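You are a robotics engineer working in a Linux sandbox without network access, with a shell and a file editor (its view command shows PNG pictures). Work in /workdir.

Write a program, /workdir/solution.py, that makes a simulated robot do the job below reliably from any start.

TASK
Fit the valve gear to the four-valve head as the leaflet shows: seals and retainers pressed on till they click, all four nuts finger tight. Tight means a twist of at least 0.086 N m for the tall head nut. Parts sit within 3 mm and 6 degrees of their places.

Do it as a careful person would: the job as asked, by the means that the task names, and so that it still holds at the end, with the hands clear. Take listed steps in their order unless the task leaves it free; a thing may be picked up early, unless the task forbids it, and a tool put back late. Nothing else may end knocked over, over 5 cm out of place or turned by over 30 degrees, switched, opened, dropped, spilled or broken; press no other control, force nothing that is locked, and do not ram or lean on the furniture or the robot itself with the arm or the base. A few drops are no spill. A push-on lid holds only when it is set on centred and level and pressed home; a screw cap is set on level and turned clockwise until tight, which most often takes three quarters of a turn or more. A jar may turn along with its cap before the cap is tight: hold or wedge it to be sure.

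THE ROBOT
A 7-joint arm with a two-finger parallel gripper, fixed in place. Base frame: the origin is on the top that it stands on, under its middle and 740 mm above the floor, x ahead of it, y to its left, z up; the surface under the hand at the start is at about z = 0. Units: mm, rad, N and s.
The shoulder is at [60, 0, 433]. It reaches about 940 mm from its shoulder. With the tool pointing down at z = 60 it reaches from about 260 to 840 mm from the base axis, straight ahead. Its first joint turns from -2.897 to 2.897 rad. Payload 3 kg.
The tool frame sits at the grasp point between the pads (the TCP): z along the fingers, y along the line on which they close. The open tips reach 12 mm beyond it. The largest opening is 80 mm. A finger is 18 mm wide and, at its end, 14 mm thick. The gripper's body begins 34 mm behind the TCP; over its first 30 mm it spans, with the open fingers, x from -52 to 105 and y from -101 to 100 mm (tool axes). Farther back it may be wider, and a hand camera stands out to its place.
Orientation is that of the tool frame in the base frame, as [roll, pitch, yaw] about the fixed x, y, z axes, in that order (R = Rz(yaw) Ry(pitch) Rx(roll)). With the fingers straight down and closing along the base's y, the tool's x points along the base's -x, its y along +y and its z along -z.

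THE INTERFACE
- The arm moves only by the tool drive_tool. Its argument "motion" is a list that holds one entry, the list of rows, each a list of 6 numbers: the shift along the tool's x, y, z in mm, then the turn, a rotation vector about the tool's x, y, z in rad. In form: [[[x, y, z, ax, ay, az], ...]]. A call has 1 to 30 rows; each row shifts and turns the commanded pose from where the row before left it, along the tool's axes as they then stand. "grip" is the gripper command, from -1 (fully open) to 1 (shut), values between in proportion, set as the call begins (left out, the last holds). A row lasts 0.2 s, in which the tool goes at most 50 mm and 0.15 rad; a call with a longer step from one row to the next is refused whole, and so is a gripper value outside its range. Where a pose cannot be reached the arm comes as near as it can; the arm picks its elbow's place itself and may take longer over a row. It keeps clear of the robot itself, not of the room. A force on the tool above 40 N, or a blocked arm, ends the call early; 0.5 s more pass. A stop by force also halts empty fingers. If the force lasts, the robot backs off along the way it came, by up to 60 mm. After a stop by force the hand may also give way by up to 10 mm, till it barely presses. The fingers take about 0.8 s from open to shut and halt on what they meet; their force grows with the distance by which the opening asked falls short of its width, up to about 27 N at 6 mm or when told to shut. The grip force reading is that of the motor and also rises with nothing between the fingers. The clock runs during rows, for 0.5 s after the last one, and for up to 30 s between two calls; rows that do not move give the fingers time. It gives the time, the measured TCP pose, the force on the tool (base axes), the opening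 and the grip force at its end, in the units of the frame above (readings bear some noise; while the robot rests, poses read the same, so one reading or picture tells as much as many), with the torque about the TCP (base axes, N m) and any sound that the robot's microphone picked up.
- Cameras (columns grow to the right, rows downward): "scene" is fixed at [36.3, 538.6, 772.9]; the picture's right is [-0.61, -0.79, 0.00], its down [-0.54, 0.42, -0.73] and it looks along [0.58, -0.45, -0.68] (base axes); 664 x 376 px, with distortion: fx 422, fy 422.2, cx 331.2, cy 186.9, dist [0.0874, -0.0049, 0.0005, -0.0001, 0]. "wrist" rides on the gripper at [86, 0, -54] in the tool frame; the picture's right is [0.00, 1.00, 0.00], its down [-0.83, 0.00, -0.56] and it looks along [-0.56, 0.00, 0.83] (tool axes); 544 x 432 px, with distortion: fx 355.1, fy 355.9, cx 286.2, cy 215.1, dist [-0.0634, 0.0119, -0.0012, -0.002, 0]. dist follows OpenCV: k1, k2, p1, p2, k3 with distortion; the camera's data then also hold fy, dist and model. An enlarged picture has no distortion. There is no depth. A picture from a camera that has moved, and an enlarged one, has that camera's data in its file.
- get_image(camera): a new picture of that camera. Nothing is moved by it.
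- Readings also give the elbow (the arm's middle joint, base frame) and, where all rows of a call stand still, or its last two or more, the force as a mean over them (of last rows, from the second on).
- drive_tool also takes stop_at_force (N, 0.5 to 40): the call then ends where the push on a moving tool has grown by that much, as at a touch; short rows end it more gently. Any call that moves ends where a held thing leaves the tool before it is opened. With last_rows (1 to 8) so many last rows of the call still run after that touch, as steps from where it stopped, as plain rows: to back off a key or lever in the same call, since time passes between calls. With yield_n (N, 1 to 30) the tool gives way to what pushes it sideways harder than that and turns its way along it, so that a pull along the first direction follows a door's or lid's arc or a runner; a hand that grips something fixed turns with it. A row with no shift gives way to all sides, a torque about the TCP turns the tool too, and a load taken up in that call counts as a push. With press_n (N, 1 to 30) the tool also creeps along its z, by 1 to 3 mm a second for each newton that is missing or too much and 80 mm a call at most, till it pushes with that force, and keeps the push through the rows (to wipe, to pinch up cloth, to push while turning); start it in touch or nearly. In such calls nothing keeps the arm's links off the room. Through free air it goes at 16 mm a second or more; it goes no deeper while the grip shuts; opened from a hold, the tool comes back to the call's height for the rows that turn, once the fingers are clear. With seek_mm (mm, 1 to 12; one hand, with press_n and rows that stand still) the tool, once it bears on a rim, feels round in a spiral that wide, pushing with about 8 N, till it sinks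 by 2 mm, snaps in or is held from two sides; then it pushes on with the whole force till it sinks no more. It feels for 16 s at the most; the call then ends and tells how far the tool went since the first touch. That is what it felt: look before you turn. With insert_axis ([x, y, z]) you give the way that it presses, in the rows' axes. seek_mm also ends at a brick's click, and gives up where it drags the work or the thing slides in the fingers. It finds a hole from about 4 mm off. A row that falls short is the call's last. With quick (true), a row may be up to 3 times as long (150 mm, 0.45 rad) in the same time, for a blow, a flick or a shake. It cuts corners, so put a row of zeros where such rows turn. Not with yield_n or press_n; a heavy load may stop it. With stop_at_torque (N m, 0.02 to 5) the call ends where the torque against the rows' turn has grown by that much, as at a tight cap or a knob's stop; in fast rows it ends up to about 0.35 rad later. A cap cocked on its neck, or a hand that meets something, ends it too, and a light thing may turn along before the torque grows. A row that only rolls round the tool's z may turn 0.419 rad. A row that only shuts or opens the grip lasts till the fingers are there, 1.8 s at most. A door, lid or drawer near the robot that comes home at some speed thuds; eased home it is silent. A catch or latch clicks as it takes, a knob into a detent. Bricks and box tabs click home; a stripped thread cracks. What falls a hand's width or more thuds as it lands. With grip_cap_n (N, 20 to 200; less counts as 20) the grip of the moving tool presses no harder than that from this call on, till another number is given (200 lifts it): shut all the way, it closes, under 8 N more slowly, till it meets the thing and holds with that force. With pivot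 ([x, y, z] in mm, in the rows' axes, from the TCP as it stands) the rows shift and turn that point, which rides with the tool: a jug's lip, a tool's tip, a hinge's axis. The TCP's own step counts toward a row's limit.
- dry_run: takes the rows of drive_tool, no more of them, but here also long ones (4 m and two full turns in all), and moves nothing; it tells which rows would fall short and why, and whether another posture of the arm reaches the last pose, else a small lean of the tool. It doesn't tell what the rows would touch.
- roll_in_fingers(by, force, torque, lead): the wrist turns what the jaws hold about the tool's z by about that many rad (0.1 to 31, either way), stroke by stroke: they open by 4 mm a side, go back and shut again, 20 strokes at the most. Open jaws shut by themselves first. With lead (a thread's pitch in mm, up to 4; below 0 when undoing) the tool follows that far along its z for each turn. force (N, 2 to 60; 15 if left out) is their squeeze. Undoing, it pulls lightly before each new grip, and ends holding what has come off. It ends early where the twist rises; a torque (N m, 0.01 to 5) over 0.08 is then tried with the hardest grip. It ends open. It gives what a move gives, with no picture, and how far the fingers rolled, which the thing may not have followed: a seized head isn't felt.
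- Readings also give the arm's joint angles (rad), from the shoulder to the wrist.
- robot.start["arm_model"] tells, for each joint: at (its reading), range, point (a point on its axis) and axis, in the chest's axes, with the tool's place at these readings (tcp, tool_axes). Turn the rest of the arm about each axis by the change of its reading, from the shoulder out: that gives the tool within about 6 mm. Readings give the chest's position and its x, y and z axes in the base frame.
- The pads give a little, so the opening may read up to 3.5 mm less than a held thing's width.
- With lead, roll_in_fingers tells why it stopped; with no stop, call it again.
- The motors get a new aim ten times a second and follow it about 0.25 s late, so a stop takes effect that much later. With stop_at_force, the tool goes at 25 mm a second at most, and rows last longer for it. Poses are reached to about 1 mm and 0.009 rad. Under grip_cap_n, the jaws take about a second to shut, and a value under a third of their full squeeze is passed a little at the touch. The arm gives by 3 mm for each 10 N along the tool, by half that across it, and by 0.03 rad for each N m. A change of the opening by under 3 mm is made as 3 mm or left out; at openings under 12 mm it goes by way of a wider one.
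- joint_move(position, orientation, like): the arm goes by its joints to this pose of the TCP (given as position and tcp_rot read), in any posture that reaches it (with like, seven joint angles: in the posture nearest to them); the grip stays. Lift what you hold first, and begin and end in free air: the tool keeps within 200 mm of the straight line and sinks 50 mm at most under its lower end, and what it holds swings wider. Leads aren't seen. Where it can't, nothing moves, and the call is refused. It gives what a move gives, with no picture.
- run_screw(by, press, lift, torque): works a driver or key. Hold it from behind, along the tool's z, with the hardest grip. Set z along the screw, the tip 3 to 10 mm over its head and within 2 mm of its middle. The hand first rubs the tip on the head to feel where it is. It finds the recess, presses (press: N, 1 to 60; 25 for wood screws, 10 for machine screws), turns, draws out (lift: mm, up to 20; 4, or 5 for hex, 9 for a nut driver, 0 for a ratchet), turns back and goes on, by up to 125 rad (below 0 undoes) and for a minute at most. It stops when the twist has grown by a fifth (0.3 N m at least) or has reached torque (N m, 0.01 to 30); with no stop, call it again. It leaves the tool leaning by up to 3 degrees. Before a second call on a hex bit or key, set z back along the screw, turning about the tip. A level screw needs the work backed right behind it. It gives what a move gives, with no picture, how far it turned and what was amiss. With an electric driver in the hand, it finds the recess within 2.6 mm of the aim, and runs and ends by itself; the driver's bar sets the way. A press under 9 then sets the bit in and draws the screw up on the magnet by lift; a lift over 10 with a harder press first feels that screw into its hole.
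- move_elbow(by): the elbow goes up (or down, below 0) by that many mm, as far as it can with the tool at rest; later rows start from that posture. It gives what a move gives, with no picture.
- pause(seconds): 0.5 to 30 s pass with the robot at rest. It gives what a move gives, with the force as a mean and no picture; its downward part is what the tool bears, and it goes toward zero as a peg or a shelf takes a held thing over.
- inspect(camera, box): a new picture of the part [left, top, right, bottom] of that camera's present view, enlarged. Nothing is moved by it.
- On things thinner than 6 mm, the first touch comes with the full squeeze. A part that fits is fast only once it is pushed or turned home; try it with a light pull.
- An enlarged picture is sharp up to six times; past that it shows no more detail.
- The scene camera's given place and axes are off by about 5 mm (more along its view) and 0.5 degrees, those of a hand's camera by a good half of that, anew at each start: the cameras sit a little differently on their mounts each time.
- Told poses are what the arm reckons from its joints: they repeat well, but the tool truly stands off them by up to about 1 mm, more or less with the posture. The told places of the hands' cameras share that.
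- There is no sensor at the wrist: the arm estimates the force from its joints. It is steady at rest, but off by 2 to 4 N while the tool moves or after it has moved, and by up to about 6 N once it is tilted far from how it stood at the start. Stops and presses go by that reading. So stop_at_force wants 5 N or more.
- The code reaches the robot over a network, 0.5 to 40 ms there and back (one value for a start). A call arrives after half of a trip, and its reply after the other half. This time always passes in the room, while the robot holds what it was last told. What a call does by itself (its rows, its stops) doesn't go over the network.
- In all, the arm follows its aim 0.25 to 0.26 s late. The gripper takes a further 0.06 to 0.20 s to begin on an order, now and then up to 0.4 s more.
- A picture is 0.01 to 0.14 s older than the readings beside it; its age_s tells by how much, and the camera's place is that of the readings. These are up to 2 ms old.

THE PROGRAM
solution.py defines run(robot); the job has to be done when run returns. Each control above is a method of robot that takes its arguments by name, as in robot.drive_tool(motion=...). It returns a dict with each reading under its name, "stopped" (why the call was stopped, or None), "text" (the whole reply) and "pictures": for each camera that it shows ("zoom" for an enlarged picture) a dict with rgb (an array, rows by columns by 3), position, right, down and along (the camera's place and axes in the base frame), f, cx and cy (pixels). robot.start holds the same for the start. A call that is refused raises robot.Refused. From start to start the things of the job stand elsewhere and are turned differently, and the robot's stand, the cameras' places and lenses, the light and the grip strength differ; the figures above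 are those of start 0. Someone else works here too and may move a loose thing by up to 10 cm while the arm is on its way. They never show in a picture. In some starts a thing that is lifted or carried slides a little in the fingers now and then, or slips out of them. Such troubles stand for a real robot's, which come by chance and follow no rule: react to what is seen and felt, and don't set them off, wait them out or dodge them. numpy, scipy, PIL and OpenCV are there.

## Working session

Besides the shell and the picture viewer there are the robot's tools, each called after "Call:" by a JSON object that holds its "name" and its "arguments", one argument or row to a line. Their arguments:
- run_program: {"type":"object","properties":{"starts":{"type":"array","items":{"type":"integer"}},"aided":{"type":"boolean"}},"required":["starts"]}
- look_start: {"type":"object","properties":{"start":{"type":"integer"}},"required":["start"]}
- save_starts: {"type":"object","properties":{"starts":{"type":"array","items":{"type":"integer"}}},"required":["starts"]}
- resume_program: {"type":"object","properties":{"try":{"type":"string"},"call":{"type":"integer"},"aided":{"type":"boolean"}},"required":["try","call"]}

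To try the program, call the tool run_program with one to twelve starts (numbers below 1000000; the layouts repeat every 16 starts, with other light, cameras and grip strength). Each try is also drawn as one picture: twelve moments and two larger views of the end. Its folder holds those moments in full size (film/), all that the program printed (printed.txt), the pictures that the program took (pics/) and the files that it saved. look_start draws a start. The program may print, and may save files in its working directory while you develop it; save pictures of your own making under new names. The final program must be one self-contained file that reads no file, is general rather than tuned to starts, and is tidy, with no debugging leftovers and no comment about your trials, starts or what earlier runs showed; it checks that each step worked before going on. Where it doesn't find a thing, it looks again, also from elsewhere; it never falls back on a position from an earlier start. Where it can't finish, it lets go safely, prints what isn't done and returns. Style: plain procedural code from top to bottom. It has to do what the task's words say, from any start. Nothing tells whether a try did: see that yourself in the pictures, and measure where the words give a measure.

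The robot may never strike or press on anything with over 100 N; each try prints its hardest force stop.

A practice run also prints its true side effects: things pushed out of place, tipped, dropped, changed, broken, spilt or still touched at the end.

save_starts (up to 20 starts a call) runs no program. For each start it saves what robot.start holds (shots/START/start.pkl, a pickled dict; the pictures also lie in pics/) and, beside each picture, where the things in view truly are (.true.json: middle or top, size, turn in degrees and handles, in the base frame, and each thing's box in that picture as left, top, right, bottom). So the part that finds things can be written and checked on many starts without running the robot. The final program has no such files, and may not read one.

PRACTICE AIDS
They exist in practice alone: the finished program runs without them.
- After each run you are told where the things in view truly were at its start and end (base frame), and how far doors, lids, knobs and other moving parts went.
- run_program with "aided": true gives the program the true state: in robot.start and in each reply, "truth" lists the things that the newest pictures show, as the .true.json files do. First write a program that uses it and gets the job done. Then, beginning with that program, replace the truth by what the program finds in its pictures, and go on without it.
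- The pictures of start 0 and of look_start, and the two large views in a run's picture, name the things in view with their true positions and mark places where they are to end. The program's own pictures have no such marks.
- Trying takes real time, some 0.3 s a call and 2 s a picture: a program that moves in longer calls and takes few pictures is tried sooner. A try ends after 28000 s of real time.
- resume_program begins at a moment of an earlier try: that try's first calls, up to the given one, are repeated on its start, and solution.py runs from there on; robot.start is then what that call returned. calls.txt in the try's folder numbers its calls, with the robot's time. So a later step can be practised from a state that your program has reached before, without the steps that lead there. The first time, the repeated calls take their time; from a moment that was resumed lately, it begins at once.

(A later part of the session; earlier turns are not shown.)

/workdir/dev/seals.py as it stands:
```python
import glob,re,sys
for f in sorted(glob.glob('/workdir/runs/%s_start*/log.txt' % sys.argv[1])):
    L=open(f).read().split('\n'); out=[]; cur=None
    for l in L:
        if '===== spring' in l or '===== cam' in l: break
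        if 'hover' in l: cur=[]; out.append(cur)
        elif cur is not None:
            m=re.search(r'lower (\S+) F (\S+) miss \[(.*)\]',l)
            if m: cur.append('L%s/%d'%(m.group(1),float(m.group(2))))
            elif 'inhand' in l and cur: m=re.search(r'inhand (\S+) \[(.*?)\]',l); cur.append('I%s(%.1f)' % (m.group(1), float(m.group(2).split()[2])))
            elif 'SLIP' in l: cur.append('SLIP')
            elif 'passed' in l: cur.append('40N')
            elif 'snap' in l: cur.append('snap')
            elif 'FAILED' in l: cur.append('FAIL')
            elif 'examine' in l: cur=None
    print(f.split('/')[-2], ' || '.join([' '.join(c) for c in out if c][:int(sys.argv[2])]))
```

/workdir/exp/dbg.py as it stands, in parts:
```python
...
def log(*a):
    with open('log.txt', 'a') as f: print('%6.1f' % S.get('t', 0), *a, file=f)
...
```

Call:
{"name": "run_program", "arguments": {
  "starts": [64,65,66,67,68,69,70,71,72,73,74,75]
}}

```text
start 64: the program ran to its end; ended at 2371 s after 1314 calls; force stops 0; side effects: none; picture: runs/036_start64/film.png
truly, at the start (base frame, mm): valve spring middle [702.0, 180.0, 17.0], turned -33.0 degrees; valve spring middle [625.0, -116.0, 29.0], turned -119.0 degrees; valve spring middle [875.0, -5.0, 29.0], turned 36.0 degrees; valve spring middle [555.0, 153.0, 29.0], turned -93.0 degrees; camshaft middle [404.0, 48.0, 32.0], turned 172.0 degrees; hollow dowel middle [240.0, 52.0, 20.0], turned -64.0 degrees; hollow dowel middle [471.0, 123.0, 20.0], turned 87.0 degrees; rocker carrier middle [275.0, -40.0, 32.0], turned 180.0 degrees; stem seal middle [436.0, 132.0, 18.0], turned -91.0 degrees; spring retainer middle [783.0, -74.0, 18.0], turned 55.0 degrees; stem seal middle [567.0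, -108.0, 18.0], turned 160.0 degrees; spring retainer middle [737.0, -110.0, 18.0], turned 154.0 degrees; stem seal middle [877.0, -96.0, 18.0], turned -39.0 degrees; spring retainer middle [507.0, -115.0, 18.0], turned 158.0 degrees; stem seal middle [832.0, -115.0, 18.0], turned -5.0 degrees; spring retainer middle [796.0, 48.0, 18.0], turned -61.0 degrees
truly, at the end (base frame, mm): valve spring middle [574.0, 25.0, 84.0], turned 33.0 degrees; valve spring middle [508.0, 25.0, 84.0], turned -116.0 degrees; valve spring middle [574.0, -5.0, 84.0], turned 151.0 degrees; valve spring middle [508.0, -5.0, 84.0], turned 67.0 degrees; camshaft middle [541.0, 15.0, 90.0], turned 180.0 degrees; rocker carrier middle [541.0, 10.0, 110.0], turned 0.0 degrees; spring retainer middle [574.0, -5.0, 104.0], turned 26.0 degrees; spring retainer middle [508.0, 25.0, 104.0], turned 157.0 degrees; spring retainer middle [508.0, -5.0, 104.0], turned -7.0 degrees; spring retainer middle [574.0, 25.0, 104.0], turned -79.0 degrees; tall head nut middle [564.0, 54.0, 121.0], turned -108.0 degrees; tall head nut middle [518.0, -34.0, 121.0], turned 131.0 degrees; tall head nut middle [518.0, 54.0, 121.0], turned 36.0 degrees; tall head nut middle [564.0, -34.0, 121.0], turned -144.0 degrees; four-valve head middle [541.0, 10.0, 67.0], turned 180.0 degrees; valve gear parts board middle [540.0, 20.0, 13.0], turned -180.0 degrees
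The valve gear is fitted and all four nuts are tight.

start 65: the program ran to its end; ended at 2691 s after 1394 calls; force stops 0; side effects: none; picture: runs/036_start65/film.png
truly, at the start (base frame, mm): valve spring middle [676.0, 264.0, 29.0], turned 11.0 degrees; valve spring middle [686.0, 215.0, 29.0], turned -140.0 degrees; valve spring middle [562.0, 414.0, 29.0], turned -115.0 degrees; valve spring middle [450.0, 165.0, 17.0], turned 74.0 degrees; camshaft middle [264.0, 467.0, 22.0], turned 84.0 degrees; hollow dowel middle [115.0, 431.0, 20.0], turned 116.0 degrees; hollow dowel middle [79.0, 361.0, 8.0], turned -177.0 degrees; rocker carrier middle [175.0, 260.0, 32.0], turned -180.0 degrees; stem seal middle [771.0, 439.0, 18.0], turned -99.0 degrees; spring retainer middle [305.0, 338.0, 18.0], turned 17.0 degrees; stem seal middle [551.0, 290.0, 18.0], turned -119.0 degrees; spring retainer middle [570.0, 164.0, 6.0], turned 73.0 degrees; stem seal middle [807.0, 179.0, 6.0], turned 53.0 degrees; spring retainer middle [588.0, 245.0, 18.0], turned 107.0 degrees; stem seal middle [633.0, 167.0, 6.0], turned -38.0 degrees; spring retainer middle [740.0, 370.0, 18.0], turned -101.0 degrees
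truly, at the end (base frame, mm): valve spring middle [474.0, 296.0, 84.0], turned 151.0 degrees; valve spring middle [475.0, 325.0, 84.0], turned 16.0 degrees; valve spring middle [408.0, 295.0, 84.0], turned 3.0 degrees; camshaft middle [441.0, 315.0, 90.0], turned 180.0 degrees; rocker carrier middle [442.0, 311.0, 110.0], turned 180.0 degrees; spring retainer middle [408.0, 325.0, 104.0], turned 78.0 degrees; spring retainer middle [474.0, 295.0, 104.0], turned 158.0 degrees; spring retainer middle [408.0, 295.0, 104.0], turned -112.0 degrees; spring retainer middle [474.0, 325.0, 104.0], turned 157.0 degrees; tall head nut middle [464.0, 354.0, 121.0], turned -47.0 degrees; tall head nut middle [418.0, 354.0, 121.0], turned 37.0 degrees; tall head nut middle [464.0, 266.0, 121.0], turned 37.0 degrees; tall head nut middle [418.0, 266.0, 121.0], turned -107.0 degrees; four-valve head middle [441.0, 310.0, 67.0], turned 180.0 degrees; valve gear parts board middle [441.0, 320.0, 13.0], turned 180.0 degrees; valve gear leaflet middle [401.0, -10.0, 133.0], turned -168.0 degrees
The valve gear is fitted and all four nuts are tight.

start 66: the program ran to its end; ended at 2314 s after 1215 calls; force stops 0; side effects: none; picture: runs/036_start66/film.png
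truly, at the start (base frame, mm): valve spring middle [730.0, 159.0, 29.0], turned 120.0 degrees; valve spring middle [874.0, 117.0, 29.0], turned -115.0 degrees; valve spring middle [811.0, 372.0, 17.0], turned -117.0 degrees; valve spring middle [678.0, 240.0, 29.0], turned -96.0 degrees; camshaft middle [357.0, 140.0, 28.0], turned -1.0 degrees; hollow dowel middle [259.0, 218.0, 20.0], turned -63.0 degrees; hollow dowel middle [417.0, 342.0, 20.0], turned -123.0 degrees; rocker carrier middle [186.0, 333.0, 27.0], turned 26.0 degrees; stem seal middle [711.0, 378.0, 6.0], turned 45.0 degrees; spring retainer middle [726.0, 116.0, 18.0], turned -87.0 degrees; stem seal middle [668.0, 369.0, 6.0], turned -173.0 degrees; spring retainer middle [776.0, 61.0, 6.0], turned 121.0 degrees; stem seal middle [484.0, 374.0, 6.0], turned 53.0 degrees; spring retainer middle [724.0, 72.0, 10.0], turned 54.0 degrees; stem seal middle [608.0, 345.0, 18.0], turned 34.0 degrees; spring retainer middle [825.0, 169.0, 18.0], turned 27.0 degrees
truly, at the end (base frame, mm): valve spring middle [509.0, 196.0, 84.0], turned 31.0 degrees; valve spring middle [575.0, 225.0, 84.0], turned -74.0 degrees; valve spring middle [575.0, 195.0, 84.0], turned -67.0 degrees; camshaft middle [542.0, 215.0, 90.0], turned 180.0 degrees; rocker carrier middle [542.0, 210.0, 110.0], turned 0.0 degrees; spring retainer middle [508.0, 196.0, 104.0], turned -117.0 degrees; spring retainer middle [574.0, 195.0, 104.0], turned -65.0 degrees; spring retainer middle [575.0, 225.0, 104.0], turned 71.0 degrees; spring retainer middle [509.0, 226.0, 104.0], turned -22.0 degrees; tall head nut middle [565.0, 254.0, 121.0], turned 11.0 degrees; tall head nut middle [564.0, 166.0, 121.0], turned 36.0 degrees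; tall head nut middle [518.0, 167.0, 121.0], turned -51.0 degrees; tall head nut middle [519.0, 255.0, 121.0], turned 35.0 degrees; four-valve head middle [542.0, 211.0, 67.0], turned 180.0 degrees; valve gear parts board middle [541.0, 220.0, 13.0], turned -180.0 degrees; valve gear leaflet middle [640.0, -97.0, 133.0], turned -178.0 degrees
The valve gear is fitted and all four nuts are tight.

start 67: the program ran to its end; ended at 2339 s after 1214 calls; force stops 2, the hardest at 40 N; side effects: none; picture: runs/036_start67/film.png
truly, at the start (base frame, mm): valve spring middle [598.0, 362.0, 29.0], turned -84.0 degrees; valve spring middle [557.0, 384.0, 29.0], turned 94.0 degrees; valve spring middle [687.0, 113.0, 17.0], turned 77.0 degrees; valve spring middle [477.0, 137.0, 29.0], turned 4.0 degrees; camshaft middle [290.0, 230.0, 35.0], turned 180.0 degrees; hollow dowel middle [354.0, 370.0, 20.0], turned 155.0 degrees; hollow dowel middle [170.0, 114.0, 8.0], turned 171.0 degrees; rocker carrier middle [175.0, 210.0, 32.0], turned 180.0 degrees; stem seal middle [604.0, 117.0, 6.0], turned 43.0 degrees; spring retainer middle [767.0, 327.0, 18.0], turned 139.0 degrees; stem seal middle [418.0, 385.0, 18.0], turned 105.0 degrees; spring retainer middle [421.0, 142.0, 18.0], turned 76.0 degrees; stem seal middle [736.0, 408.0, 18.0], turned 126.0 degrees; spring retainer middle [761.0, 168.0, 18.0], turned -10.0 degrees; stem seal middle [565.0, 323.0, 18.0], turned 166.0 degrees; spring retainer middle [564.0, 152.0, 18.0], turned 12.0 degrees
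truly, at the end (base frame, mm): valve spring middle [472.0, 245.0, 84.0], turned 0.0 degrees; valve spring middle [473.0, 274.0, 84.0], turned -153.0 degrees; valve spring middle [407.0, 245.0, 84.0], turned 119.0 degrees; camshaft middle [440.0, 265.0, 90.0], turned 180.0 degrees; rocker carrier middle [440.0, 260.0, 110.0], turned 180.0 degrees; spring retainer middle [472.0, 245.0, 104.0], turned 157.0 degrees; spring retainer middle [406.0, 245.0, 104.0], turned 65.0 degrees; spring retainer middle [473.0, 275.0, 104.0], turned 113.0 degrees; spring retainer middle [407.0, 275.0, 104.0], turned 177.0 degrees; tall head nut middle [463.0, 304.0, 121.0], turned 71.0 degrees; tall head nut middle [462.0, 216.0, 121.0], turned -85.0 degrees; tall head nut middle [416.0, 216.0, 121.0], turned 71.0 degrees; tall head nut middle [417.0, 304.0, 121.0], turned -85.0 degrees; four-valve head middle [440.0, 260.0, 67.0], turned 180.0 degrees; valve gear parts board middle [440.0, 270.0, 13.0], turned 180.0 degrees; valve gear leaflet middle [408.0, -55.0, 133.0], turned 176.0 degrees
The valve gear is fitted and all four nuts are tight.

start 68: the program ran to its end; ended at 2621 s after 1383 calls; force stops 1, the hardest at 42 N; side effects: none; picture: runs/036_start68/film.png
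truly, at the start (base frame, mm): valve spring middle [274.0, -571.0, 29.0], turned 0.0 degrees; valve spring middle [133.0, -749.0, 29.0], turned -51.0 degrees; valve spring middle [395.0, -412.0, 29.0], turned -37.0 degrees; valve spring middle [402.0, -642.0, 29.0], turned -114.0 degrees; camshaft middle [79.0, -293.0, 16.0], turned 2.0 degrees; hollow dowel middle [139.0, -407.0, 20.0], turned -107.0 degrees; hollow dowel middle [348.0, -108.0, 20.0], turned -152.0 degrees; rocker carrier middle [210.0, -175.0, 32.0], turned 90.0 degrees; stem seal middle [222.0, -734.0, 18.0], turned 89.0 degrees; spring retainer middle [433.0, -572.0, 6.0], turned -81.0 degrees; stem seal middle [110.0, -586.0, 6.0], turned -81.0 degrees; spring retainer middle [388.0, -522.0, 18.0], turned -165.0 degrees; stem seal middle [402.0, -748.0, 18.0], turned -136.0 degrees; spring retainer middle [168.0, -668.0, 18.0], turned -19.0 degrees; stem seal middle [365.0, -656.0, 18.0], turned -86.0 degrees; spring retainer middle [150.0, -559.0, 18.0], turned -75.0 degrees
truly, at the end (base frame, mm): valve spring middle [245.0, -408.0, 84.0], turned -108.0 degrees; valve spring middle [245.0, -474.0, 84.0], turned -78.0 degrees; valve spring middle [275.0, -474.0, 84.0], turned 126.0 degrees; camshaft middle [265.0, -441.0, 90.0], turned 90.0 degrees; rocker carrier middle [260.0, -441.0, 110.0], turned 90.0 degrees; spring retainer middle [245.0, -474.0, 104.0], turned 21.0 degrees; spring retainer middle [275.0, -408.0, 104.0], turned 72.0 degrees; spring retainer middle [275.0, -474.0, 104.0], turned -115.0 degrees; spring retainer middle [245.0, -408.0, 104.0], turned -170.0 degrees; tall head nut middle [304.0, -418.0, 121.0], turned -115.0 degrees; tall head nut middle [216.0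, -464.0, 121.0], turned -174.0 degrees; tall head nut middle [304.0, -464.0, 121.0], turned 101.0 degrees; tall head nut middle [216.0, -418.0, 121.0], turned 101.0 degrees; four-valve head middle [260.0, -441.0, 67.0], turned 90.0 degrees; valve gear parts board middle [270.0, -441.0, 13.0], turned 90.0 degrees; valve gear leaflet middle [-30.0, -477.0, 133.0], turned 89.0 degrees
The valve gear is fitted and all four nuts are tight.

start 69: the program ran to its end; ended at 2420 s after 1317 calls; force stops 0; side effects: none; picture: runs/036_start69/film.png
truly, at the start (base frame, mm): valve spring middle [665.0, 387.0, 12.0], turned -1.0 degrees; valve spring middle [755.0, 277.0, 29.0], turned -96.0 degrees; valve spring middle [767.0, 47.0, 12.0], turned -180.0 degrees; valve spring middle [650.0, 186.0, 29.0], turned 97.0 degrees; camshaft middle [121.0, 342.0, 22.0], turned 89.0 degrees; hollow dowel middle [371.0, 154.0, 20.0], turned -102.0 degrees; hollow dowel middle [363.0, 70.0, 8.0], turned -30.0 degrees; rocker carrier middle [254.0, 154.0, 32.0], turned 6.0 degrees; stem seal middle [672.0, 70.0, 6.0], turned 55.0 degrees; spring retainer middle [804.0, 316.0, 18.0], turned 116.0 degrees; stem seal middle [809.0, 225.0, 18.0], turned 131.0 degrees; spring retainer middle [820.0, 62.0, 6.0], turned 177.0 degrees; stem seal middle [694.0, 131.0, 18.0], turned -105.0 degrees; spring retainer middle [515.0, 317.0, 18.0], turned -164.0 degrees; stem seal middle [854.0, 235.0, 6.0], turned 52.0 degrees; spring retainer middle [771.0, 134.0, 18.0], turned -67.0 degrees
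truly, at the end (base frame, mm): valve spring middle [524.0, 226.0, 84.0], turned 63.0 degrees; valve spring middle [524.0, 195.0, 84.0], turned -158.0 degrees; valve spring middle [458.0, 196.0, 84.0], turned 106.0 degrees; camshaft middle [491.0, 216.0, 90.0], turned 180.0 degrees; rocker carrier middle [491.0, 211.0, 110.0], turned 0.0 degrees; spring retainer middle [524.0, 226.0, 104.0], turned -69.0 degrees; spring retainer middle [524.0, 196.0, 104.0], turned 156.0 degrees; spring retainer middle [458.0, 196.0, 104.0], turned -112.0 degrees; spring retainer middle [458.0, 226.0, 104.0], turned 111.0 degrees; tall head nut middle [514.0, 255.0, 121.0], turned 11.0 degrees; tall head nut middle [468.0, 167.0, 121.0], turned -108.0 degrees; tall head nut middle [468.0, 255.0, 121.0], turned -85.0 degrees; tall head nut middle [514.0, 167.0, 121.0], turned 95.0 degrees; four-valve head middle [491.0, 211.0, 67.0], turned 180.0 degrees; valve gear parts board middle [491.0, 221.0, 13.0], turned 180.0 degrees; valve gear leaflet middle [592.0, -100.0, 133.0], turned 175.0 degrees
The valve gear is fitted and all four nuts are tight.

start 70: the program ran to its end; ended at 2166 s after 1210 calls; force stops 0; side effects: none; picture: runs/036_start70/film.png
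truly, at the start (base frame, mm): valve spring middle [560.0, 4.0, 29.0], turned 57.0 degrees; valve spring middle [523.0, -279.0, 29.0], turned 17.0 degrees; valve spring middle [660.0, -447.0, 29.0], turned -63.0 degrees; valve spring middle [725.0, -239.0, 29.0], turned -58.0 degrees; camshaft middle [269.0, 167.0, 22.0], turned 40.0 degrees; hollow dowel middle [468.0, 47.0, 20.0], turned 82.0 degrees; hollow dowel middle [368.0, 236.0, 8.0], turned -93.0 degrees; rocker carrier middle [245.0, -39.0, 27.0], turned -37.0 degrees; stem seal middle [639.0, -295.0, 18.0], turned 31.0 degrees; spring retainer middle [545.0, 51.0, 8.0], turned -50.0 degrees; stem seal middle [510.0, -319.0, 18.0], turned -3.0 degrees; spring retainer middle [558.0, -364.0, 18.0], turned 113.0 degrees; stem seal middle [618.0, -10.0, 6.0], turned 6.0 degrees; spring retainer middle [641.0, -198.0, 18.0], turned 174.0 degrees; stem seal middle [476.0, -258.0, 18.0], turned -180.0 degrees; spring retainer middle [607.0, -396.0, 18.0], turned 79.0 degrees
truly, at the end (base frame, mm): valve spring middle [462.0, -115.0, 84.0], turned 81.0 degrees; valve spring middle [530.0, -141.0, 84.0], turned -3.0 degrees; valve spring middle [509.0, -162.0, 84.0], turned -34.0 degrees; camshaft middle [499.0, -125.0, 90.0], turned 135.0 degrees; rocker carrier middle [496.0, -128.0, 110.0], turned -45.0 degrees; spring retainer middle [509.0, -162.0, 104.0], turned -50.0 degrees; spring retainer middle [462.0, -115.0, 104.0], turned 156.0 degrees; spring retainer middle [483.0, -94.0, 104.0], turned -158.0 degrees; spring retainer middle [530.0, -141.0, 104.0], turned 115.0 degrees; tall head nut middle [511.0, -80.0, 121.0], turned 110.0 degrees; tall head nut middle [481.0, -175.0, 121.0], turned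 49.0 degrees; tall head nut middle [543.0, -113.0, 121.0], turned -95.0 degrees; tall head nut middle [448.0, -143.0, 121.0], turned 25.0 degrees; four-valve head middle [496.0, -128.0, 67.0], turned 135.0 degrees; valve gear parts board middle [503.0, -120.0, 13.0], turned 135.0 degrees; valve gear leaflet middle [349.0, -417.0, 133.0], turned 142.0 degrees
The valve gear is fitted and all four nuts are tight.

start 71: the program ran to its end; ended at 2679 s after 1352 calls; force stops 0; side effects: none; picture: runs/036_start71/film.png
truly, at the start (base frame, mm): valve spring middle [374.0, -333.0, 17.0], turned -71.0 degrees; valve spring middle [222.0, -717.0, 29.0], turned -83.0 degrees; valve spring middle [54.0, -518.0, 11.0], turned 91.0 degrees; valve spring middle [179.0, -713.0, 29.0], turned -54.0 degrees; camshaft middle [367.0, -121.0, 22.0], turned -24.0 degrees; hollow dowel middle [64.0, -370.0, 6.0], turned -90.0 degrees; hollow dowel middle [379.0, -206.0, 8.0], turned 99.0 degrees; rocker carrier middle [160.0, -175.0, 32.0], turned 90.0 degrees; stem seal middle [203.0, -780.0, 18.0], turned -13.0 degrees; spring retainer middle [325.0, -567.0, 18.0], turned 126.0 degrees; stem seal middle [232.0, -675.0, 18.0], turned 140.0 degrees; spring retainer middle [379.0, -764.0, 6.0], turned -154.0 degrees; stem seal middle [349.0, -371.0, 18.0], turned -89.0 degrees; spring retainer middle [190.0, -595.0, 18.0], turned 116.0 degrees; stem seal middle [233.0, -771.0, 18.0], turned 10.0 degrees; spring retainer middle [377.0, -589.0, 6.0], turned 132.0 degrees
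truly, at the end (base frame, mm): valve spring middle [224.0, -474.0, 84.0], turned -80.0 degrees; valve spring middle [195.0, -408.0, 84.0], turned 77.0 degrees; valve spring middle [194.0, -474.0, 84.0], turned -43.0 degrees; camshaft middle [215.0, -441.0, 90.0], turned 90.0 degrees; rocker carrier middle [210.0, -441.0, 110.0], turned 90.0 degrees; spring retainer middle [195.0, -408.0, 104.0], turned 51.0 degrees; spring retainer middle [225.0, -474.0, 104.0], turned -132.0 degrees; spring retainer middle [195.0, -474.0, 104.0], turned 68.0 degrees; spring retainer middle [225.0, -408.0, 104.0], turned 131.0 degrees; tall head nut middle [166.0, -418.0, 121.0], turned 43.0 degrees; tall head nut middle [254.0, -464.0, 121.0], turned 103.0 degrees; tall head nut middle [254.0, -418.0, 121.0], turned -113.0 degrees; tall head nut middle [166.0, -464.0, 121.0], turned 66.0 degrees; four-valve head middle [210.0, -441.0, 67.0], turned 90.0 degrees; valve gear parts board middle [220.0, -441.0, 13.0], turned 90.0 degrees; valve gear leaflet middle [-113.0, -409.0, 133.0], turned 83.0 degrees
The valve gear is fitted and all four nuts are tight.

start 72: the program ran to its end; ended at 2599 s after 1352 calls; force stops 1, the hardest at 40 N; side effects: none; picture: runs/036_start72/film.png
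truly, at the start (base frame, mm): valve spring middle [556.0, 438.0, 11.0], turned -2.0 degrees; valve spring middle [647.0, 245.0, 29.0], turned 139.0 degrees; valve spring middle [612.0, 116.0, 17.0], turned -91.0 degrees; valve spring middle [612.0, 314.0, 29.0], turned 0.0 degrees; camshaft middle [340.0, 230.0, 35.0], turned 180.0 degrees; hollow dowel middle [381.0, 381.0, 20.0], turned 69.0 degrees; hollow dowel middle [544.0, 368.0, 20.0], turned -164.0 degrees; rocker carrier middle [225.0, 210.0, 32.0], turned -180.0 degrees; stem seal middle [428.0, 405.0, 18.0], turned -155.0 degrees; spring retainer middle [353.0, 418.0, 11.0], turned 4.0 degrees; stem seal middle [736.0, 265.0, 18.0], turned -36.0 degrees; spring retainer middle [781.0, 424.0, 6.0], turned -40.0 degrees; stem seal middle [815.0, 199.0, 18.0], turned -69.0 degrees; spring retainer middle [815.0, 329.0, 18.0], turned -95.0 degrees; stem seal middle [702.0, 391.0, 18.0], turned -153.0 degrees; spring retainer middle [686.0, 303.0, 18.0], turned 29.0 degrees
truly, at the end (base frame, mm): valve spring middle [523.0, 244.0, 84.0], turned -75.0 degrees; valve spring middle [523.0, 274.0, 84.0], turned -138.0 degrees; valve spring middle [457.0, 245.0, 84.0], turned -67.0 degrees; camshaft middle [490.0, 264.0, 90.0], turned -180.0 degrees; rocker carrier middle [490.0, 259.0, 110.0], turned 0.0 degrees; spring retainer middle [523.0, 244.0, 104.0], turned 21.0 degrees; spring retainer middle [523.0, 274.0, 104.0], turned 69.0 degrees; spring retainer middle [457.0, 274.0, 104.0], turned -159.0 degrees; spring retainer middle [457.0, 244.0, 104.0], turned -23.0 degrees; tall head nut middle [467.0, 303.0, 121.0], turned -84.0 degrees; tall head nut middle [467.0, 215.0, 121.0], turned 131.0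 degrees; tall head nut middle [513.0, 303.0, 121.0], turned 72.0 degrees; tall head nut middle [513.0, 215.0, 121.0], turned 96.0 degrees; four-valve head middle [490.0, 259.0, 67.0], turned -180.0 degrees; valve gear parts board middle [490.0, 270.0, 13.0], turned -180.0 degrees; valve gear leaflet middle [573.0, -61.0, 133.0], turned 176.0 degrees
The valve gear is fitted and all four nuts are tight.

start 73: the program ran to its end; ended at 2583 s after 1375 calls; force stops 1, the hardest at 40 N; side effects: none; picture: runs/036_start73/film.png
truly, at the start (base frame, mm): valve spring middle [535.0, -367.0, 17.0], turned 159.0 degrees; valve spring middle [591.0, -69.0, 29.0], turned 173.0 degrees; valve spring middle [794.0, -165.0, 11.0], turned -45.0 degrees; valve spring middle [754.0, -350.0, 29.0], turned 137.0 degrees; camshaft middle [296.0, 179.0, 22.0], turned 33.0 degrees; hollow dowel middle [385.0, -197.0, 20.0], turned 125.0 degrees; hollow dowel middle [510.0, 92.0, 6.0], turned -45.0 degrees; rocker carrier middle [260.0, -40.0, 32.0], turned 12.0 degrees; stem seal middle [471.0, 102.0, 18.0], turned -21.0 degrees; spring retainer middle [344.0, -181.0, 6.0], turned 132.0 degrees; stem seal middle [823.0, -280.0, 18.0], turned -78.0 degrees; spring retainer middle [583.0, -237.0, 18.0], turned -118.0 degrees; stem seal middle [797.0, -302.0, 18.0], turned 129.0 degrees; spring retainer middle [675.0, -107.0, 18.0], turned 173.0 degrees; stem seal middle [599.0, -20.0, 18.0], turned 47.0 degrees; spring retainer middle [620.0, -470.0, 6.0], turned -73.0 degrees
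truly, at the end (base frame, mm): valve spring middle [483.0, -93.0, 84.0], turned -44.0 degrees; valve spring middle [462.0, -115.0, 84.0], turned 36.0 degrees; valve spring middle [509.0, -161.0, 84.0], turned 147.0 degrees; valve spring middle [530.0, -139.0, 84.0], turned 52.0 degrees; camshaft middle [499.0, -124.0, 90.0], turned 135.0 degrees; rocker carrier middle [496.0, -127.0, 110.0], turned 135.0 degrees; spring retainer middle [462.0, -115.0, 104.0], turned -56.0 degrees; spring retainer middle [509.0, -161.0, 104.0], turned 9.0 degrees; spring retainer middle [483.0, -93.0, 104.0], turned -38.0 degrees; spring retainer middle [530.0, -140.0, 104.0], turned -5.0 degrees; tall head nut middle [543.0, -112.0, 121.0], turned -92.0 degrees; tall head nut middle [482.0, -175.0, 121.0], turned 55.0 degrees; tall head nut middle [511.0, -80.0, 121.0], turned -130.0 degrees; tall head nut middle [449.0, -142.0, 121.0], turned -47.0 degrees; four-valve head middle [496.0, -127.0, 67.0], turned 135.0 degrees; valve gear parts board middle [503.0, -120.0, 13.0], turned 135.0 degrees
The valve gear is fitted and all four nuts are tight.

start 74: the program ran to its end; ended at 2851 s after 1466 calls; force stops 0; side effects: none; picture: runs/036_start74/film.png
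truly, at the start (base frame, mm): valve spring middle [467.0, -88.0, 29.0], turned -67.0 degrees; valve spring middle [254.0, 40.0, 29.0], turned 4.0 degrees; valve spring middle [196.0, -13.0, 11.0], turned 135.0 degrees; valve spring middle [448.0, 55.0, 29.0], turned 176.0 degrees; camshaft middle [764.0, 194.0, 24.0], turned 147.0 degrees; hollow dowel middle [634.0, 244.0, 20.0], turned -164.0 degrees; hollow dowel middle [636.0, 448.0, 20.0], turned 70.0 degrees; rocker carrier middle [696.0, 400.0, 32.0], turned 45.0 degrees; stem seal middle [617.0, 67.0, 18.0], turned 135.0 degrees; spring retainer middle [268.0, 111.0, 6.0], turned 136.0 degrees; stem seal middle [327.0, 94.0, 18.0], turned -113.0 degrees; spring retainer middle [374.0, -176.0, 6.0], turned -145.0 degrees; stem seal middle [286.0, -34.0, 18.0], turned 153.0 degrees; spring retainer middle [583.0, -18.0, 6.0], turned 96.0 degrees; stem seal middle [388.0, -133.0, 18.0], turned -153.0 degrees; spring retainer middle [397.0, 197.0, 18.0], turned 122.0 degrees
truly, at the end (base frame, mm): valve spring middle [579.0, 191.0, 84.0], turned -92.0 degrees; valve spring middle [511.0, 165.0, 84.0], turned -123.0 degrees; valve spring middle [532.0, 144.0, 84.0], turned 150.0 degrees; valve spring middle [558.0, 212.0, 84.0], turned 120.0 degrees; camshaft middle [548.0, 175.0, 90.0], turned 45.0 degrees; rocker carrier middle [545.0, 178.0, 110.0], turned -135.0 degrees; spring retainer middle [579.0, 190.0, 104.0], turned 114.0 degrees; spring retainer middle [532.0, 144.0, 104.0], turned -66.0 degrees; spring retainer middle [511.0, 165.0, 104.0], turned -68.0 degrees; spring retainer middle [558.0, 212.0, 104.0], turned 45.0 degrees; tall head nut middle [592.0, 163.0, 121.0], turned 82.0 degrees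; tall head nut middle [498.0, 193.0, 121.0], turned 22.0 degrees; tall head nut middle [560.0, 130.0, 121.0], turned 178.0 degrees; tall head nut middle [530.0, 225.0, 121.0], turned -121.0 degrees; four-valve head middle [545.0, 178.0, 67.0], turned 45.0 degrees; valve gear parts board middle [552.0, 170.0, 13.0], turned 45.0 degrees
The valve gear is fitted and all four nuts are tight.

start 75: the program ran to its end; ended at 2329 s after 1253 calls; force stops 0; side effects: none; picture: runs/036_start75/film.png
truly, at the start (base frame, mm): valve spring middle [552.0, -438.0, 29.0], turned -157.0 degrees; valve spring middle [381.0, -311.0, 29.0], turned 21.0 degrees; valve spring middle [532.0, -526.0, 11.0], turned -42.0 degrees; valve spring middle [594.0, -418.0, 29.0], turned -75.0 degrees; camshaft middle [272.0, -191.0, 34.0], turned -43.0 degrees; hollow dowel middle [442.0, -83.0, 20.0], turned -16.0 degrees; hollow dowel middle [526.0, -102.0, 20.0], turned -66.0 degrees; rocker carrier middle [312.0, -19.0, 32.0], turned -133.0 degrees; stem seal middle [402.0, -106.0, 18.0], turned 6.0 degrees; spring retainer middle [725.0, -436.0, 18.0], turned 46.0 degrees; stem seal middle [517.0, -51.0, 6.0], turned 119.0 degrees; spring retainer middle [683.0, -527.0, 6.0], turned -20.0 degrees; stem seal middle [663.0, -239.0, 18.0], turned -119.0 degrees; spring retainer middle [817.0, -353.0, 6.0], turned -21.0 degrees; stem seal middle [711.0, -249.0, 6.0], turned 173.0 degrees; spring retainer middle [707.0, -341.0, 18.0], turned -175.0 degrees
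truly, at the end (base frame, mm): valve spring middle [447.0, -199.0, 84.0], turned 7.0 degrees; valve spring middle [426.0, -220.0, 84.0], turned 36.0 degrees; valve spring middle [494.0, -246.0, 84.0], turned -73.0 degrees; valve spring middle [472.0, -267.0, 84.0], turned 99.0 degrees; camshaft middle [463.0, -230.0, 90.0], turned 135.0 degrees; rocker carrier middle [459.0, -234.0, 110.0], turned -45.0 degrees; spring retainer middle [447.0, -199.0, 104.0], turned 171.0 degrees; spring retainer middle [472.0, -267.0, 104.0], turned -22.0 degrees; spring retainer middle [493.0, -246.0, 104.0], turned 158.0 degrees; spring retainer middle [426.0, -220.0, 104.0], turned 110.0 degrees; tall head nut middle [412.0, -248.0, 121.0], turned -34.0 degrees; tall head nut middle [474.0, -186.0, 121.0], turned -11.0 degrees; tall head nut middle [507.0, -219.0, 121.0], turned -33.0 degrees; tall head nut middle [444.0, -281.0, 121.0], turned 50.0 degrees; four-valve head middle [459.0, -233.0, 67.0], turned 135.0 degrees; valve gear parts board middle [467.0, -226.0, 13.0], turned 135.0 degrees
The valve gear is fitted and all four nuts are tight.
```

```bash
cd /workdir && cp -r src src_036; for r in runs/036_start*; do echo "$r slips=$(grep -c SLIP $r/log.txt) takefail=$(grep -c 'TAKE FAILED' $r/log.txt) insfail=$(grep -c 'INSERT FAILED' $r/log.txt) aimfail=$(grep -c 'AIM FAILED' $r/log.txt) snaps=$(grep -c "snap" $r/log.txt) thud=$(grep -c thud $r/log.txt) crack=$(grep -c crack $r/log.txt) room=$(grep -c 'MAKE ROOM' $r/log.txt) tight=$(grep 'roll ' $r/log.txt | grep -c twist) low=$(grep 'roll ' $r/log.txt | grep twist | grep -vc ' 0.15 ')"; done; grep -H "passed its limit" runs/036_start*/log.txt | cut -c1-200; python3 dev/seals.py 036 6 2>&1 | tail -30
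```

```text
runs/036_start64 slips=4 takefail=0 insfail=0 aimfail=0 snaps=8 thud=0 crack=0 room=0 tight=16 low=3
runs/036_start65 slips=0 takefail=0 insfail=0 aimfail=1 snaps=8 thud=0 crack=0 room=0 tight=16 low=10
runs/036_start66 slips=0 takefail=0 insfail=0 aimfail=0 snaps=8 thud=0 crack=0 room=0 tight=16 low=0
runs/036_start67 slips=0 takefail=0 insfail=0 aimfail=0 snaps=8 thud=0 crack=0 room=3 tight=16 low=2
runs/036_start68 slips=2 takefail=1 insfail=0 aimfail=1 snaps=8 thud=0 crack=0 room=0 tight=16 low=0
runs/036_start69 slips=0 takefail=2 insfail=0 aimfail=0 snaps=8 thud=0 crack=0 room=0 tight=16 low=0
runs/036_start70 slips=2 takefail=1 insfail=0 aimfail=0 snaps=8 thud=0 crack=0 room=0 tight=16 low=2
runs/036_start71 slips=0 takefail=0 insfail=0 aimfail=0 snaps=8 thud=0 crack=0 room=0 tight=16 low=3
runs/036_start72 slips=0 takefail=3 insfail=0 aimfail=1 snaps=8 thud=0 crack=0 room=0 tight=16 low=2
runs/036_start73 slips=2 takefail=0 insfail=0 aimfail=0 snaps=8 thud=0 crack=0 room=0 tight=16 low=0
runs/036_start74 slips=2 takefail=1 insfail=0 aimfail=1 snaps=8 thud=0 crack=0 room=0 tight=16 low=6
runs/036_start75 slips=0 takefail=0 insfail=0 aimfail=1 snaps=8 thud=0 crack=0 room=0 tight=16 low=0
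runs/036_start67/log.txt:1015.9     ! p [190.2 158.8  25.4] F [ 2.4 -0.5 -3.9] gap 79.7 STOP stopped in row 4: the force on the tool passed its limit at 40 N (the readings are from after the stop); th
runs/036_start67/log.txt:2022.6     ! p [461.8 215.4 139.5] F [-0.8 -4.5 -4.1] gap 12.5 STOP stopped in row 2: the force on the tool passed its limit at 40 N (the readings are from after the stop); th
runs/036_start68/log.txt:1406.5     ! p [ 215.3 -174.8   55.9] F [0.4 2.6 1.1] gap 25.0 STOP stopped in row 7: the force on the tool passed its limit at 42 N (the readings are from after the stop); th
runs/036_start72/log.txt:1031.7     ! p [339.9 271.   58.8] F [-0.3  1.   1. ] gap 35.0 STOP stopped in row 1: the force on the tool passed its limit at 40 N (the readings are from after the stop); th
runs/036_start73/log.txt:1905.9     ! p [ 542.8 -111.9  137.1] F [0.8 1.7 2.3] gap 12.2 STOP the force on the tool passed its limit at 40 N (the readings are from after the stop); the commanded pose i
runs/036_start73/log.txt:1911.0     roll 137.1 12.2 0.716 1 0.15 the force on the tool passed its limit at 40 N (the readings are from after the stop); the commanded pose is now the measured one
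036_start64 L2.8/1 L0.2/3 L0.2/1 L1.4/1 snap || L3.3/2 L0.4/4 L-0.0/4 L1.6/1 snap || L3.1/2 L0.1/1 L0.4/2 L1.2/2 snap || SLIP || SLIP || L3.2/10 L-0.1/1 L0.0/2 L1.4/2 snap
036_start65 L2.7/1 L-0.1/0 L0.6/1 L1.4/0 snap || L2.5/0 L0.5/2 L0.2/0 L1.3/0 snap || L2.4/2 L0.3/1 L0.7/2 L1.3/0 snap || L3.5/1 L-0.1/5 L1.2/7 L1.4/1 snap
036_start66 L2.6/0 L-0.1/1 L-0.0/0 L2.0/1 L2.0/1 snap L1.0/2 || L2.5/1 L0.1/1 L0.8/1 L1.9/1 snap L0.7/2 || L3.8/1 L-0.0/1 L-0.3/1 L2.1/2 snap L1.1/1 || L4.3/1 L-0.4/2 L0.1/1 L2.0/2 L2.1/1 snap L0.8/2
036_start67 L3.9/3 L0.2/6 L-0.0/4 L2.0/4 L1.8/2 L1.8/3 snap || L2.6/2 L-0.0/1 L0.4/2 L1.9/1 snap L0.6/1 || L0.6/5 L-0.1/4 L2.0/2 L2.0/1 L1.8/4 snap || L2.2/3 L0.2/2 L0.2/2 L1.7/2 snap L0.7/2
036_start68 SLIP || SLIP || L3.6/1 L-0.5/1 L-0.2/1 snap L0.5/2 || L2.9/0 L0.0/0 L1.0/1 snap L1.1/1 || L3.3/1 L0.4/2 L-0.7/2 L1.8/1 snap L0.8/0 || L3.5/0 L0.4/1 L0.2/2 L1.5/0 snap
036_start69 L3.5/1 L0.9/2 L4.6/0 L3.7/12 L2.4/9 L1.9/3 L2.1/1 L2.0/4 snap || FAIL || L2.6/0 L-0.2/1 L0.5/2 L2.0/1 L2.1/2 snap L1.4/2 || L3.6/2 L0.5/1 L0.8/2 L2.3/1 L2.2/3 L2.2/3 snap || FAIL || L3.7/1 L0.4/0 L-0.2/0 L2.3/2 snap L1.2/1
036_start70 L3.7/1 L0.5/1 L0.5/1 L1.4/1 snap || L3.2/1 L0.1/2 L-0.4/2 L1.6/4 snap || L3.5/1 L3.5/8 L3.7/6 L3.0/1 L0.3/1 L-0.2/2 L1.6/2 snap || L3.3/2 L0.2/3 L-0.2/1 L1.3/2 snap
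036_start71 L2.3/1 L0.5/1 L0.9/1 L1.4/2 snap || L2.6/1 L0.7/1 L0.3/3 L1.5/1 snap || L2.9/2 L0.6/2 L0.3/2 L1.3/3 snap || L2.9/2 L-0.7/2 L-0.3/1 L1.5/5 snap
036_start72 L1.5/2 L2.1/3 L0.1/4 L1.9/3 L2.1/1 snap L0.6/1 || FAIL || L2.5/2 L-0.1/2 L0.3/2 L1.8/2 snap L1.0/1 || L4.6/3 L1.5/3 L1.2/4 L1.9/3 L1.8/6 snap L1.1/0 || L3.2/1 L0.4/1 L0.2/2 L1.6/2 snap
036_start73 L3.4/2 L0.1/2 L0.4/1 L1.8/1 snap L0.9/0 || L3.4/1 L0.1/3 L0.8/2 snap L0.9/2 || L4.2/1 L4.2/8 L4.1/8 L3.1/2 L0.3/3 L0.7/2 L1.9/1 snap L1.1/1 || L4.1/1 L4.1/9 L4.1/9 L2.6/3 L0.3/3 L0.3/2 L2.1/1 L2.0/2 snap L1.1/1
036_start74 L4.2/2 L4.1/9 L4.1/10 L2.3/3 L0.8/2 L0.4/2 L1.9/3 L1.9/3 snap L1.4/1 || L3.5/2 L0.3/2 L0.6/2 L2.2/2 L2.1/4 L2.1/2 snap || L4.2/3 L4.1/11 L4.0/11 L3.0/7 L0.0/4 L0.7/6 L2.0/3 L2.0/4 L2.0/4 snap || L4.2/0 L0.5/2 L0.6/3 L2.2/2 L2.1/5 L2.1/3 snap
036_start75 L2.6/2 L0.7/1 L0.2/2 L1.9/1 snap L1.1/1 || L2.8/2 L-0.1/1 L0.5/3 L1.9/2 L1.9/2 L2.1/2 snap || FAIL || L-0.5/1 L-0.4/0 L0.5/1 snap || L2.6/1 L0.1/1 L0.9/1 L1.8/0 L1.9/0 L1.8/3 snap
```

View /workdir/runs/036_start71/film.png

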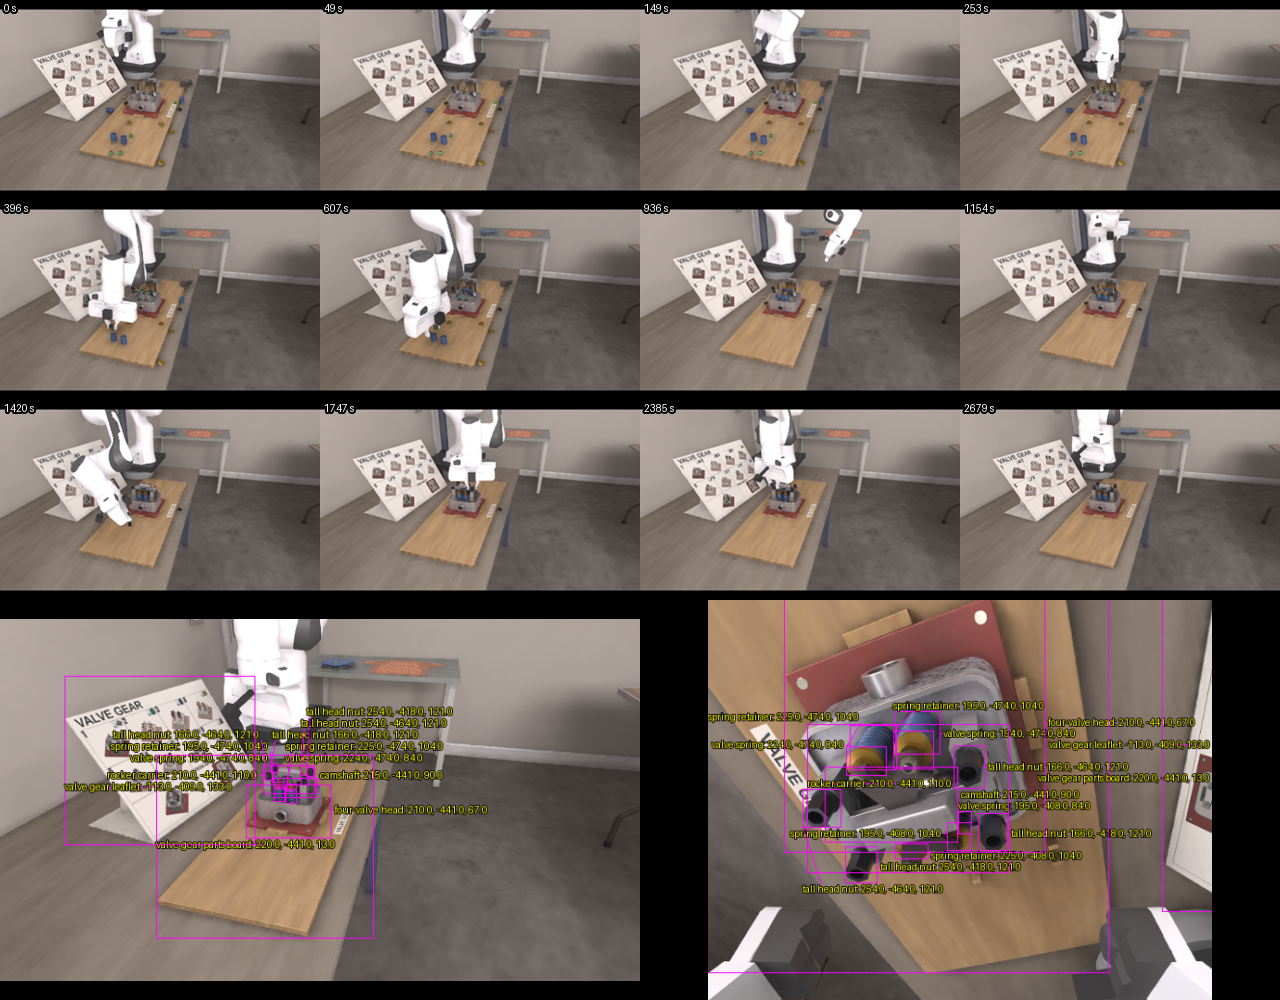

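```bash
cd /workdir && cat > dev/nuts.py <<'EOF'
import sys, glob, re, numpy as np
for r in sorted(glob.glob('/workdir/runs/%s_start*' % sys.argv[1])):
    out, on = [], False
    for l in open(r + '/log.txt'):
        if '===== nut' in l or '===== retighten' in l: on = True; out.append('|')
        elif on and re.match(r'\s*[\d.]+\s+roll ', l):
            w = l.split()
            out.append(('T' if 'twist' in l else '!' if w[7] != 'None' else 'f' if w[5] == '1' else 's') + ('' if w[6] == '0.15' or 'twist' not in l else w[6][2:5]))
        elif on and ' seen ' in l: out.append('(%.1f)' % float(l.split('[')[1].split()[2]))
    print(r[-7:], ''.join(out))
EOF
python3 dev/nuts.py 036; for r in runs/036_start*; do echo $r $(awk '/===== camshaft/{on=1} /===== dowel/{on=0} on && /seen/{s=$0; sub(/.*seen/,"",s); print s ";"}' $r/log.txt); done
```

```text
start64 |(5.8)(3.4)(1.8)(1.1)ffffssT120T120(0.1)|(5.4)(3.2)(1.6)(1.1)fffffTT(0.0)|(5.6)(3.3)(1.6)(1.4)fffffTT(0.2)|(5.8)(3.3)(1.6)(0.9)fffffTT(-0.1)|TsT135|TT|TT|TT
start65 |(5.6)(3.1)(1.6)(1.1)fffffffTT(-0.2)|(5.2)(2.8)(1.8)(1.2)ffffffTT(-0.4)|(5.2)(2.9)(1.4)fffffffffsT135T135(-0.2)|(5.5)(2.9)(1.8)(1.1)ffffffsT135T135(-0.2)|sT135T135|sT135T135|TsT135|TsT135
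start66 |(6.0)(3.6)(1.5)(1.1)ffffTT(0.3)|(6.0)(3.2)(1.8)(1.1)ffffTT(0.1)|(5.6)(3.2)(1.8)(1.2)fffffTT(-0.1)|(5.8)(3.4)(1.4)fffffffTT(0.1)|TT|TT|TT|TT
start67 |(5.8)(3.3)(1.7)(1.0)ffffTT(0.3)|(5.9)(3.1)(1.7)(1.3)fffffsT135T135(-0.0)|(5.7)(3.3)(1.6)(1.1)fffffTT(-0.1)|(5.8)(3.3)(1.7)(1.4)fffffTT(0.2)|TT|TT|TT|TT
start68 |(5.5)(3.3)(1.6)(1.4)fffffTT(-0.1)|(5.9)(3.6)(1.4)ffffffTT(0.3)|(5.8)(3.5)(1.7)(1.6)fffffTT(0.0)|(6.2)(3.6)(1.6)(1.1)ffffTT(0.3)|TT|TT|TT|TT
start69 |(6.9)(4.2)(1.8)(1.1)ffTT(0.7)|(6.0)(3.6)(2.0)(1.4)fffTT(0.5)|(6.6)(4.0)(1.4)fffffTT(0.9)|(6.5)(4.3)(1.9)(1.4)fTT(1.0)|TT|TT|TT|TT
start70 |(6.0)(3.3)(1.4)ffffffsT135T135(0.2)|(5.6)(3.2)(1.7)(1.2)fffffTT(0.2)|(5.5)(3.0)(1.6)(1.2)ffffffTT(-0.1)|(5.5)(3.2)(2.4)(0.8)fffTT(-0.1)|TT|TT|TT|TT
start71 |(6.0)(3.2)(1.5)fffffffTT(0.2)|(5.9)(3.1)(1.8)(1.1)fffffTT(0.3)|(5.8)(3.2)(1.6)(0.8)fffffTT(-0.0)|(5.6)(3.3)(1.4)fffffffTsT135(0.0)|TT|TT|sT135T135|TT
start72 |(5.8)(3.4)(1.7)(1.4)ffffTT(0.2)|(5.8)(3.1)(2.0)(1.1)fffffTT(-0.1)|(6.1)(3.6)(1.7)(1.6)fffTT(0.5)|(6.3)(3.0)(1.4)ffffffffTT(0.3)|sT135T135|TT|TT|TT
start73 |(6.2)(3.6)(1.7)(1.5)ffffTT(0.5)|(6.1)(3.5)(1.6)(1.2)fff!fTT(0.4)|(6.2)(3.7)(1.9)(1.0)fffTT(0.6)|(6.0)(3.4)(1.8)(0.8)ffffTT(0.5)|TT|TT|TT|TT
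start74 |(6.2)(3.6)(1.9)(1.0)fffTT(0.6)|(6.2)(3.8)(1.6)(0.9)ffffTT(0.4)|(6.1)(3.6)(2.0)(1.1)ffsT135T135(0.3)|(6.2)(3.6)(1.7)(1.4)ffffTT(0.5)|TT|TsT135|TsT135|sT135T135
start75 |(6.2)(3.7)(1.8)(1.1)fffTT(0.5)|(6.3)(3.8)(1.6)(1.1)fffTT(0.6)|(6.1)(3.6)(1.9)(1.2)fffTT(0.5)|(6.3)(3.6)(1.9)(1.1)fffTT(0.7)|TT|TT|TT|TT
runs/036_start64 0.77 [ 0.31 -0.01 -0.27 0.14 0.19 -0.04];
runs/036_start65 0.77 [ 0.32 0.47 -0.11 0.08 -95.21 -0.21]; 0.69 [ 0.04 0.12 -0.92 -0.19 -1.04 -0.42];
runs/036_start66 0.72 [ 0.12 0.2 -0.11 -0.11 1.83 -0.07];
runs/036_start67 0.8 [-0.24 -0.83 -0.01 0.06 0.46 0.14];
runs/036_start68 0.78 [ -0.16 0.84 0.17 -0.11 -163.48 -0.21]; 0.73 [ 0.02 0.38 -0.33 -0.03 -5.94 -0.1 ]; 0.73 [-0.16 0.86 -0.54 -0.08 -2.31 -0.09];
runs/036_start69 0.8 [-0.2 -0.18 0.57 -0.38 2.21 -0.06];
runs/036_start70 0.77 [ 0.09 0.35 0.1 0.06 0.41 -0.01];
runs/036_start71 0.68 [-0.06 -0.63 -0.2 -0.05 0.71 0.2 ];
runs/036_start72 0.81 [ 0.15 0.71 -0.4 -0.01 0.77 0.12];
runs/036_start73 0.72 [ -0.19 -0.38 -0.11 0.2 177.96 -0.48]; 0.68 [ 0.28 -0.3 0.05 -0.05 -7.34 0.04]; 0.67 [-0.12 -0.17 -0.14 -0.13 -4.01 0.01]; 0.68 [ 0.1 0.16 -0.09 0.01 1.01 0.09];
runs/036_start74 0.74 [ 0.17 0.43 0.59 -0.17 114.11 -0.3 ]; 0.7 [-0.2 0.66 -0. 0.08 -8.48 -0.09]; 0.7 [ 0.01 0.38 -0.15 0.04 -1.23 -0.18];
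runs/036_start75 0.82 [ 0.32 0.04 0.21 -0.05 -1.47 0.11];
```

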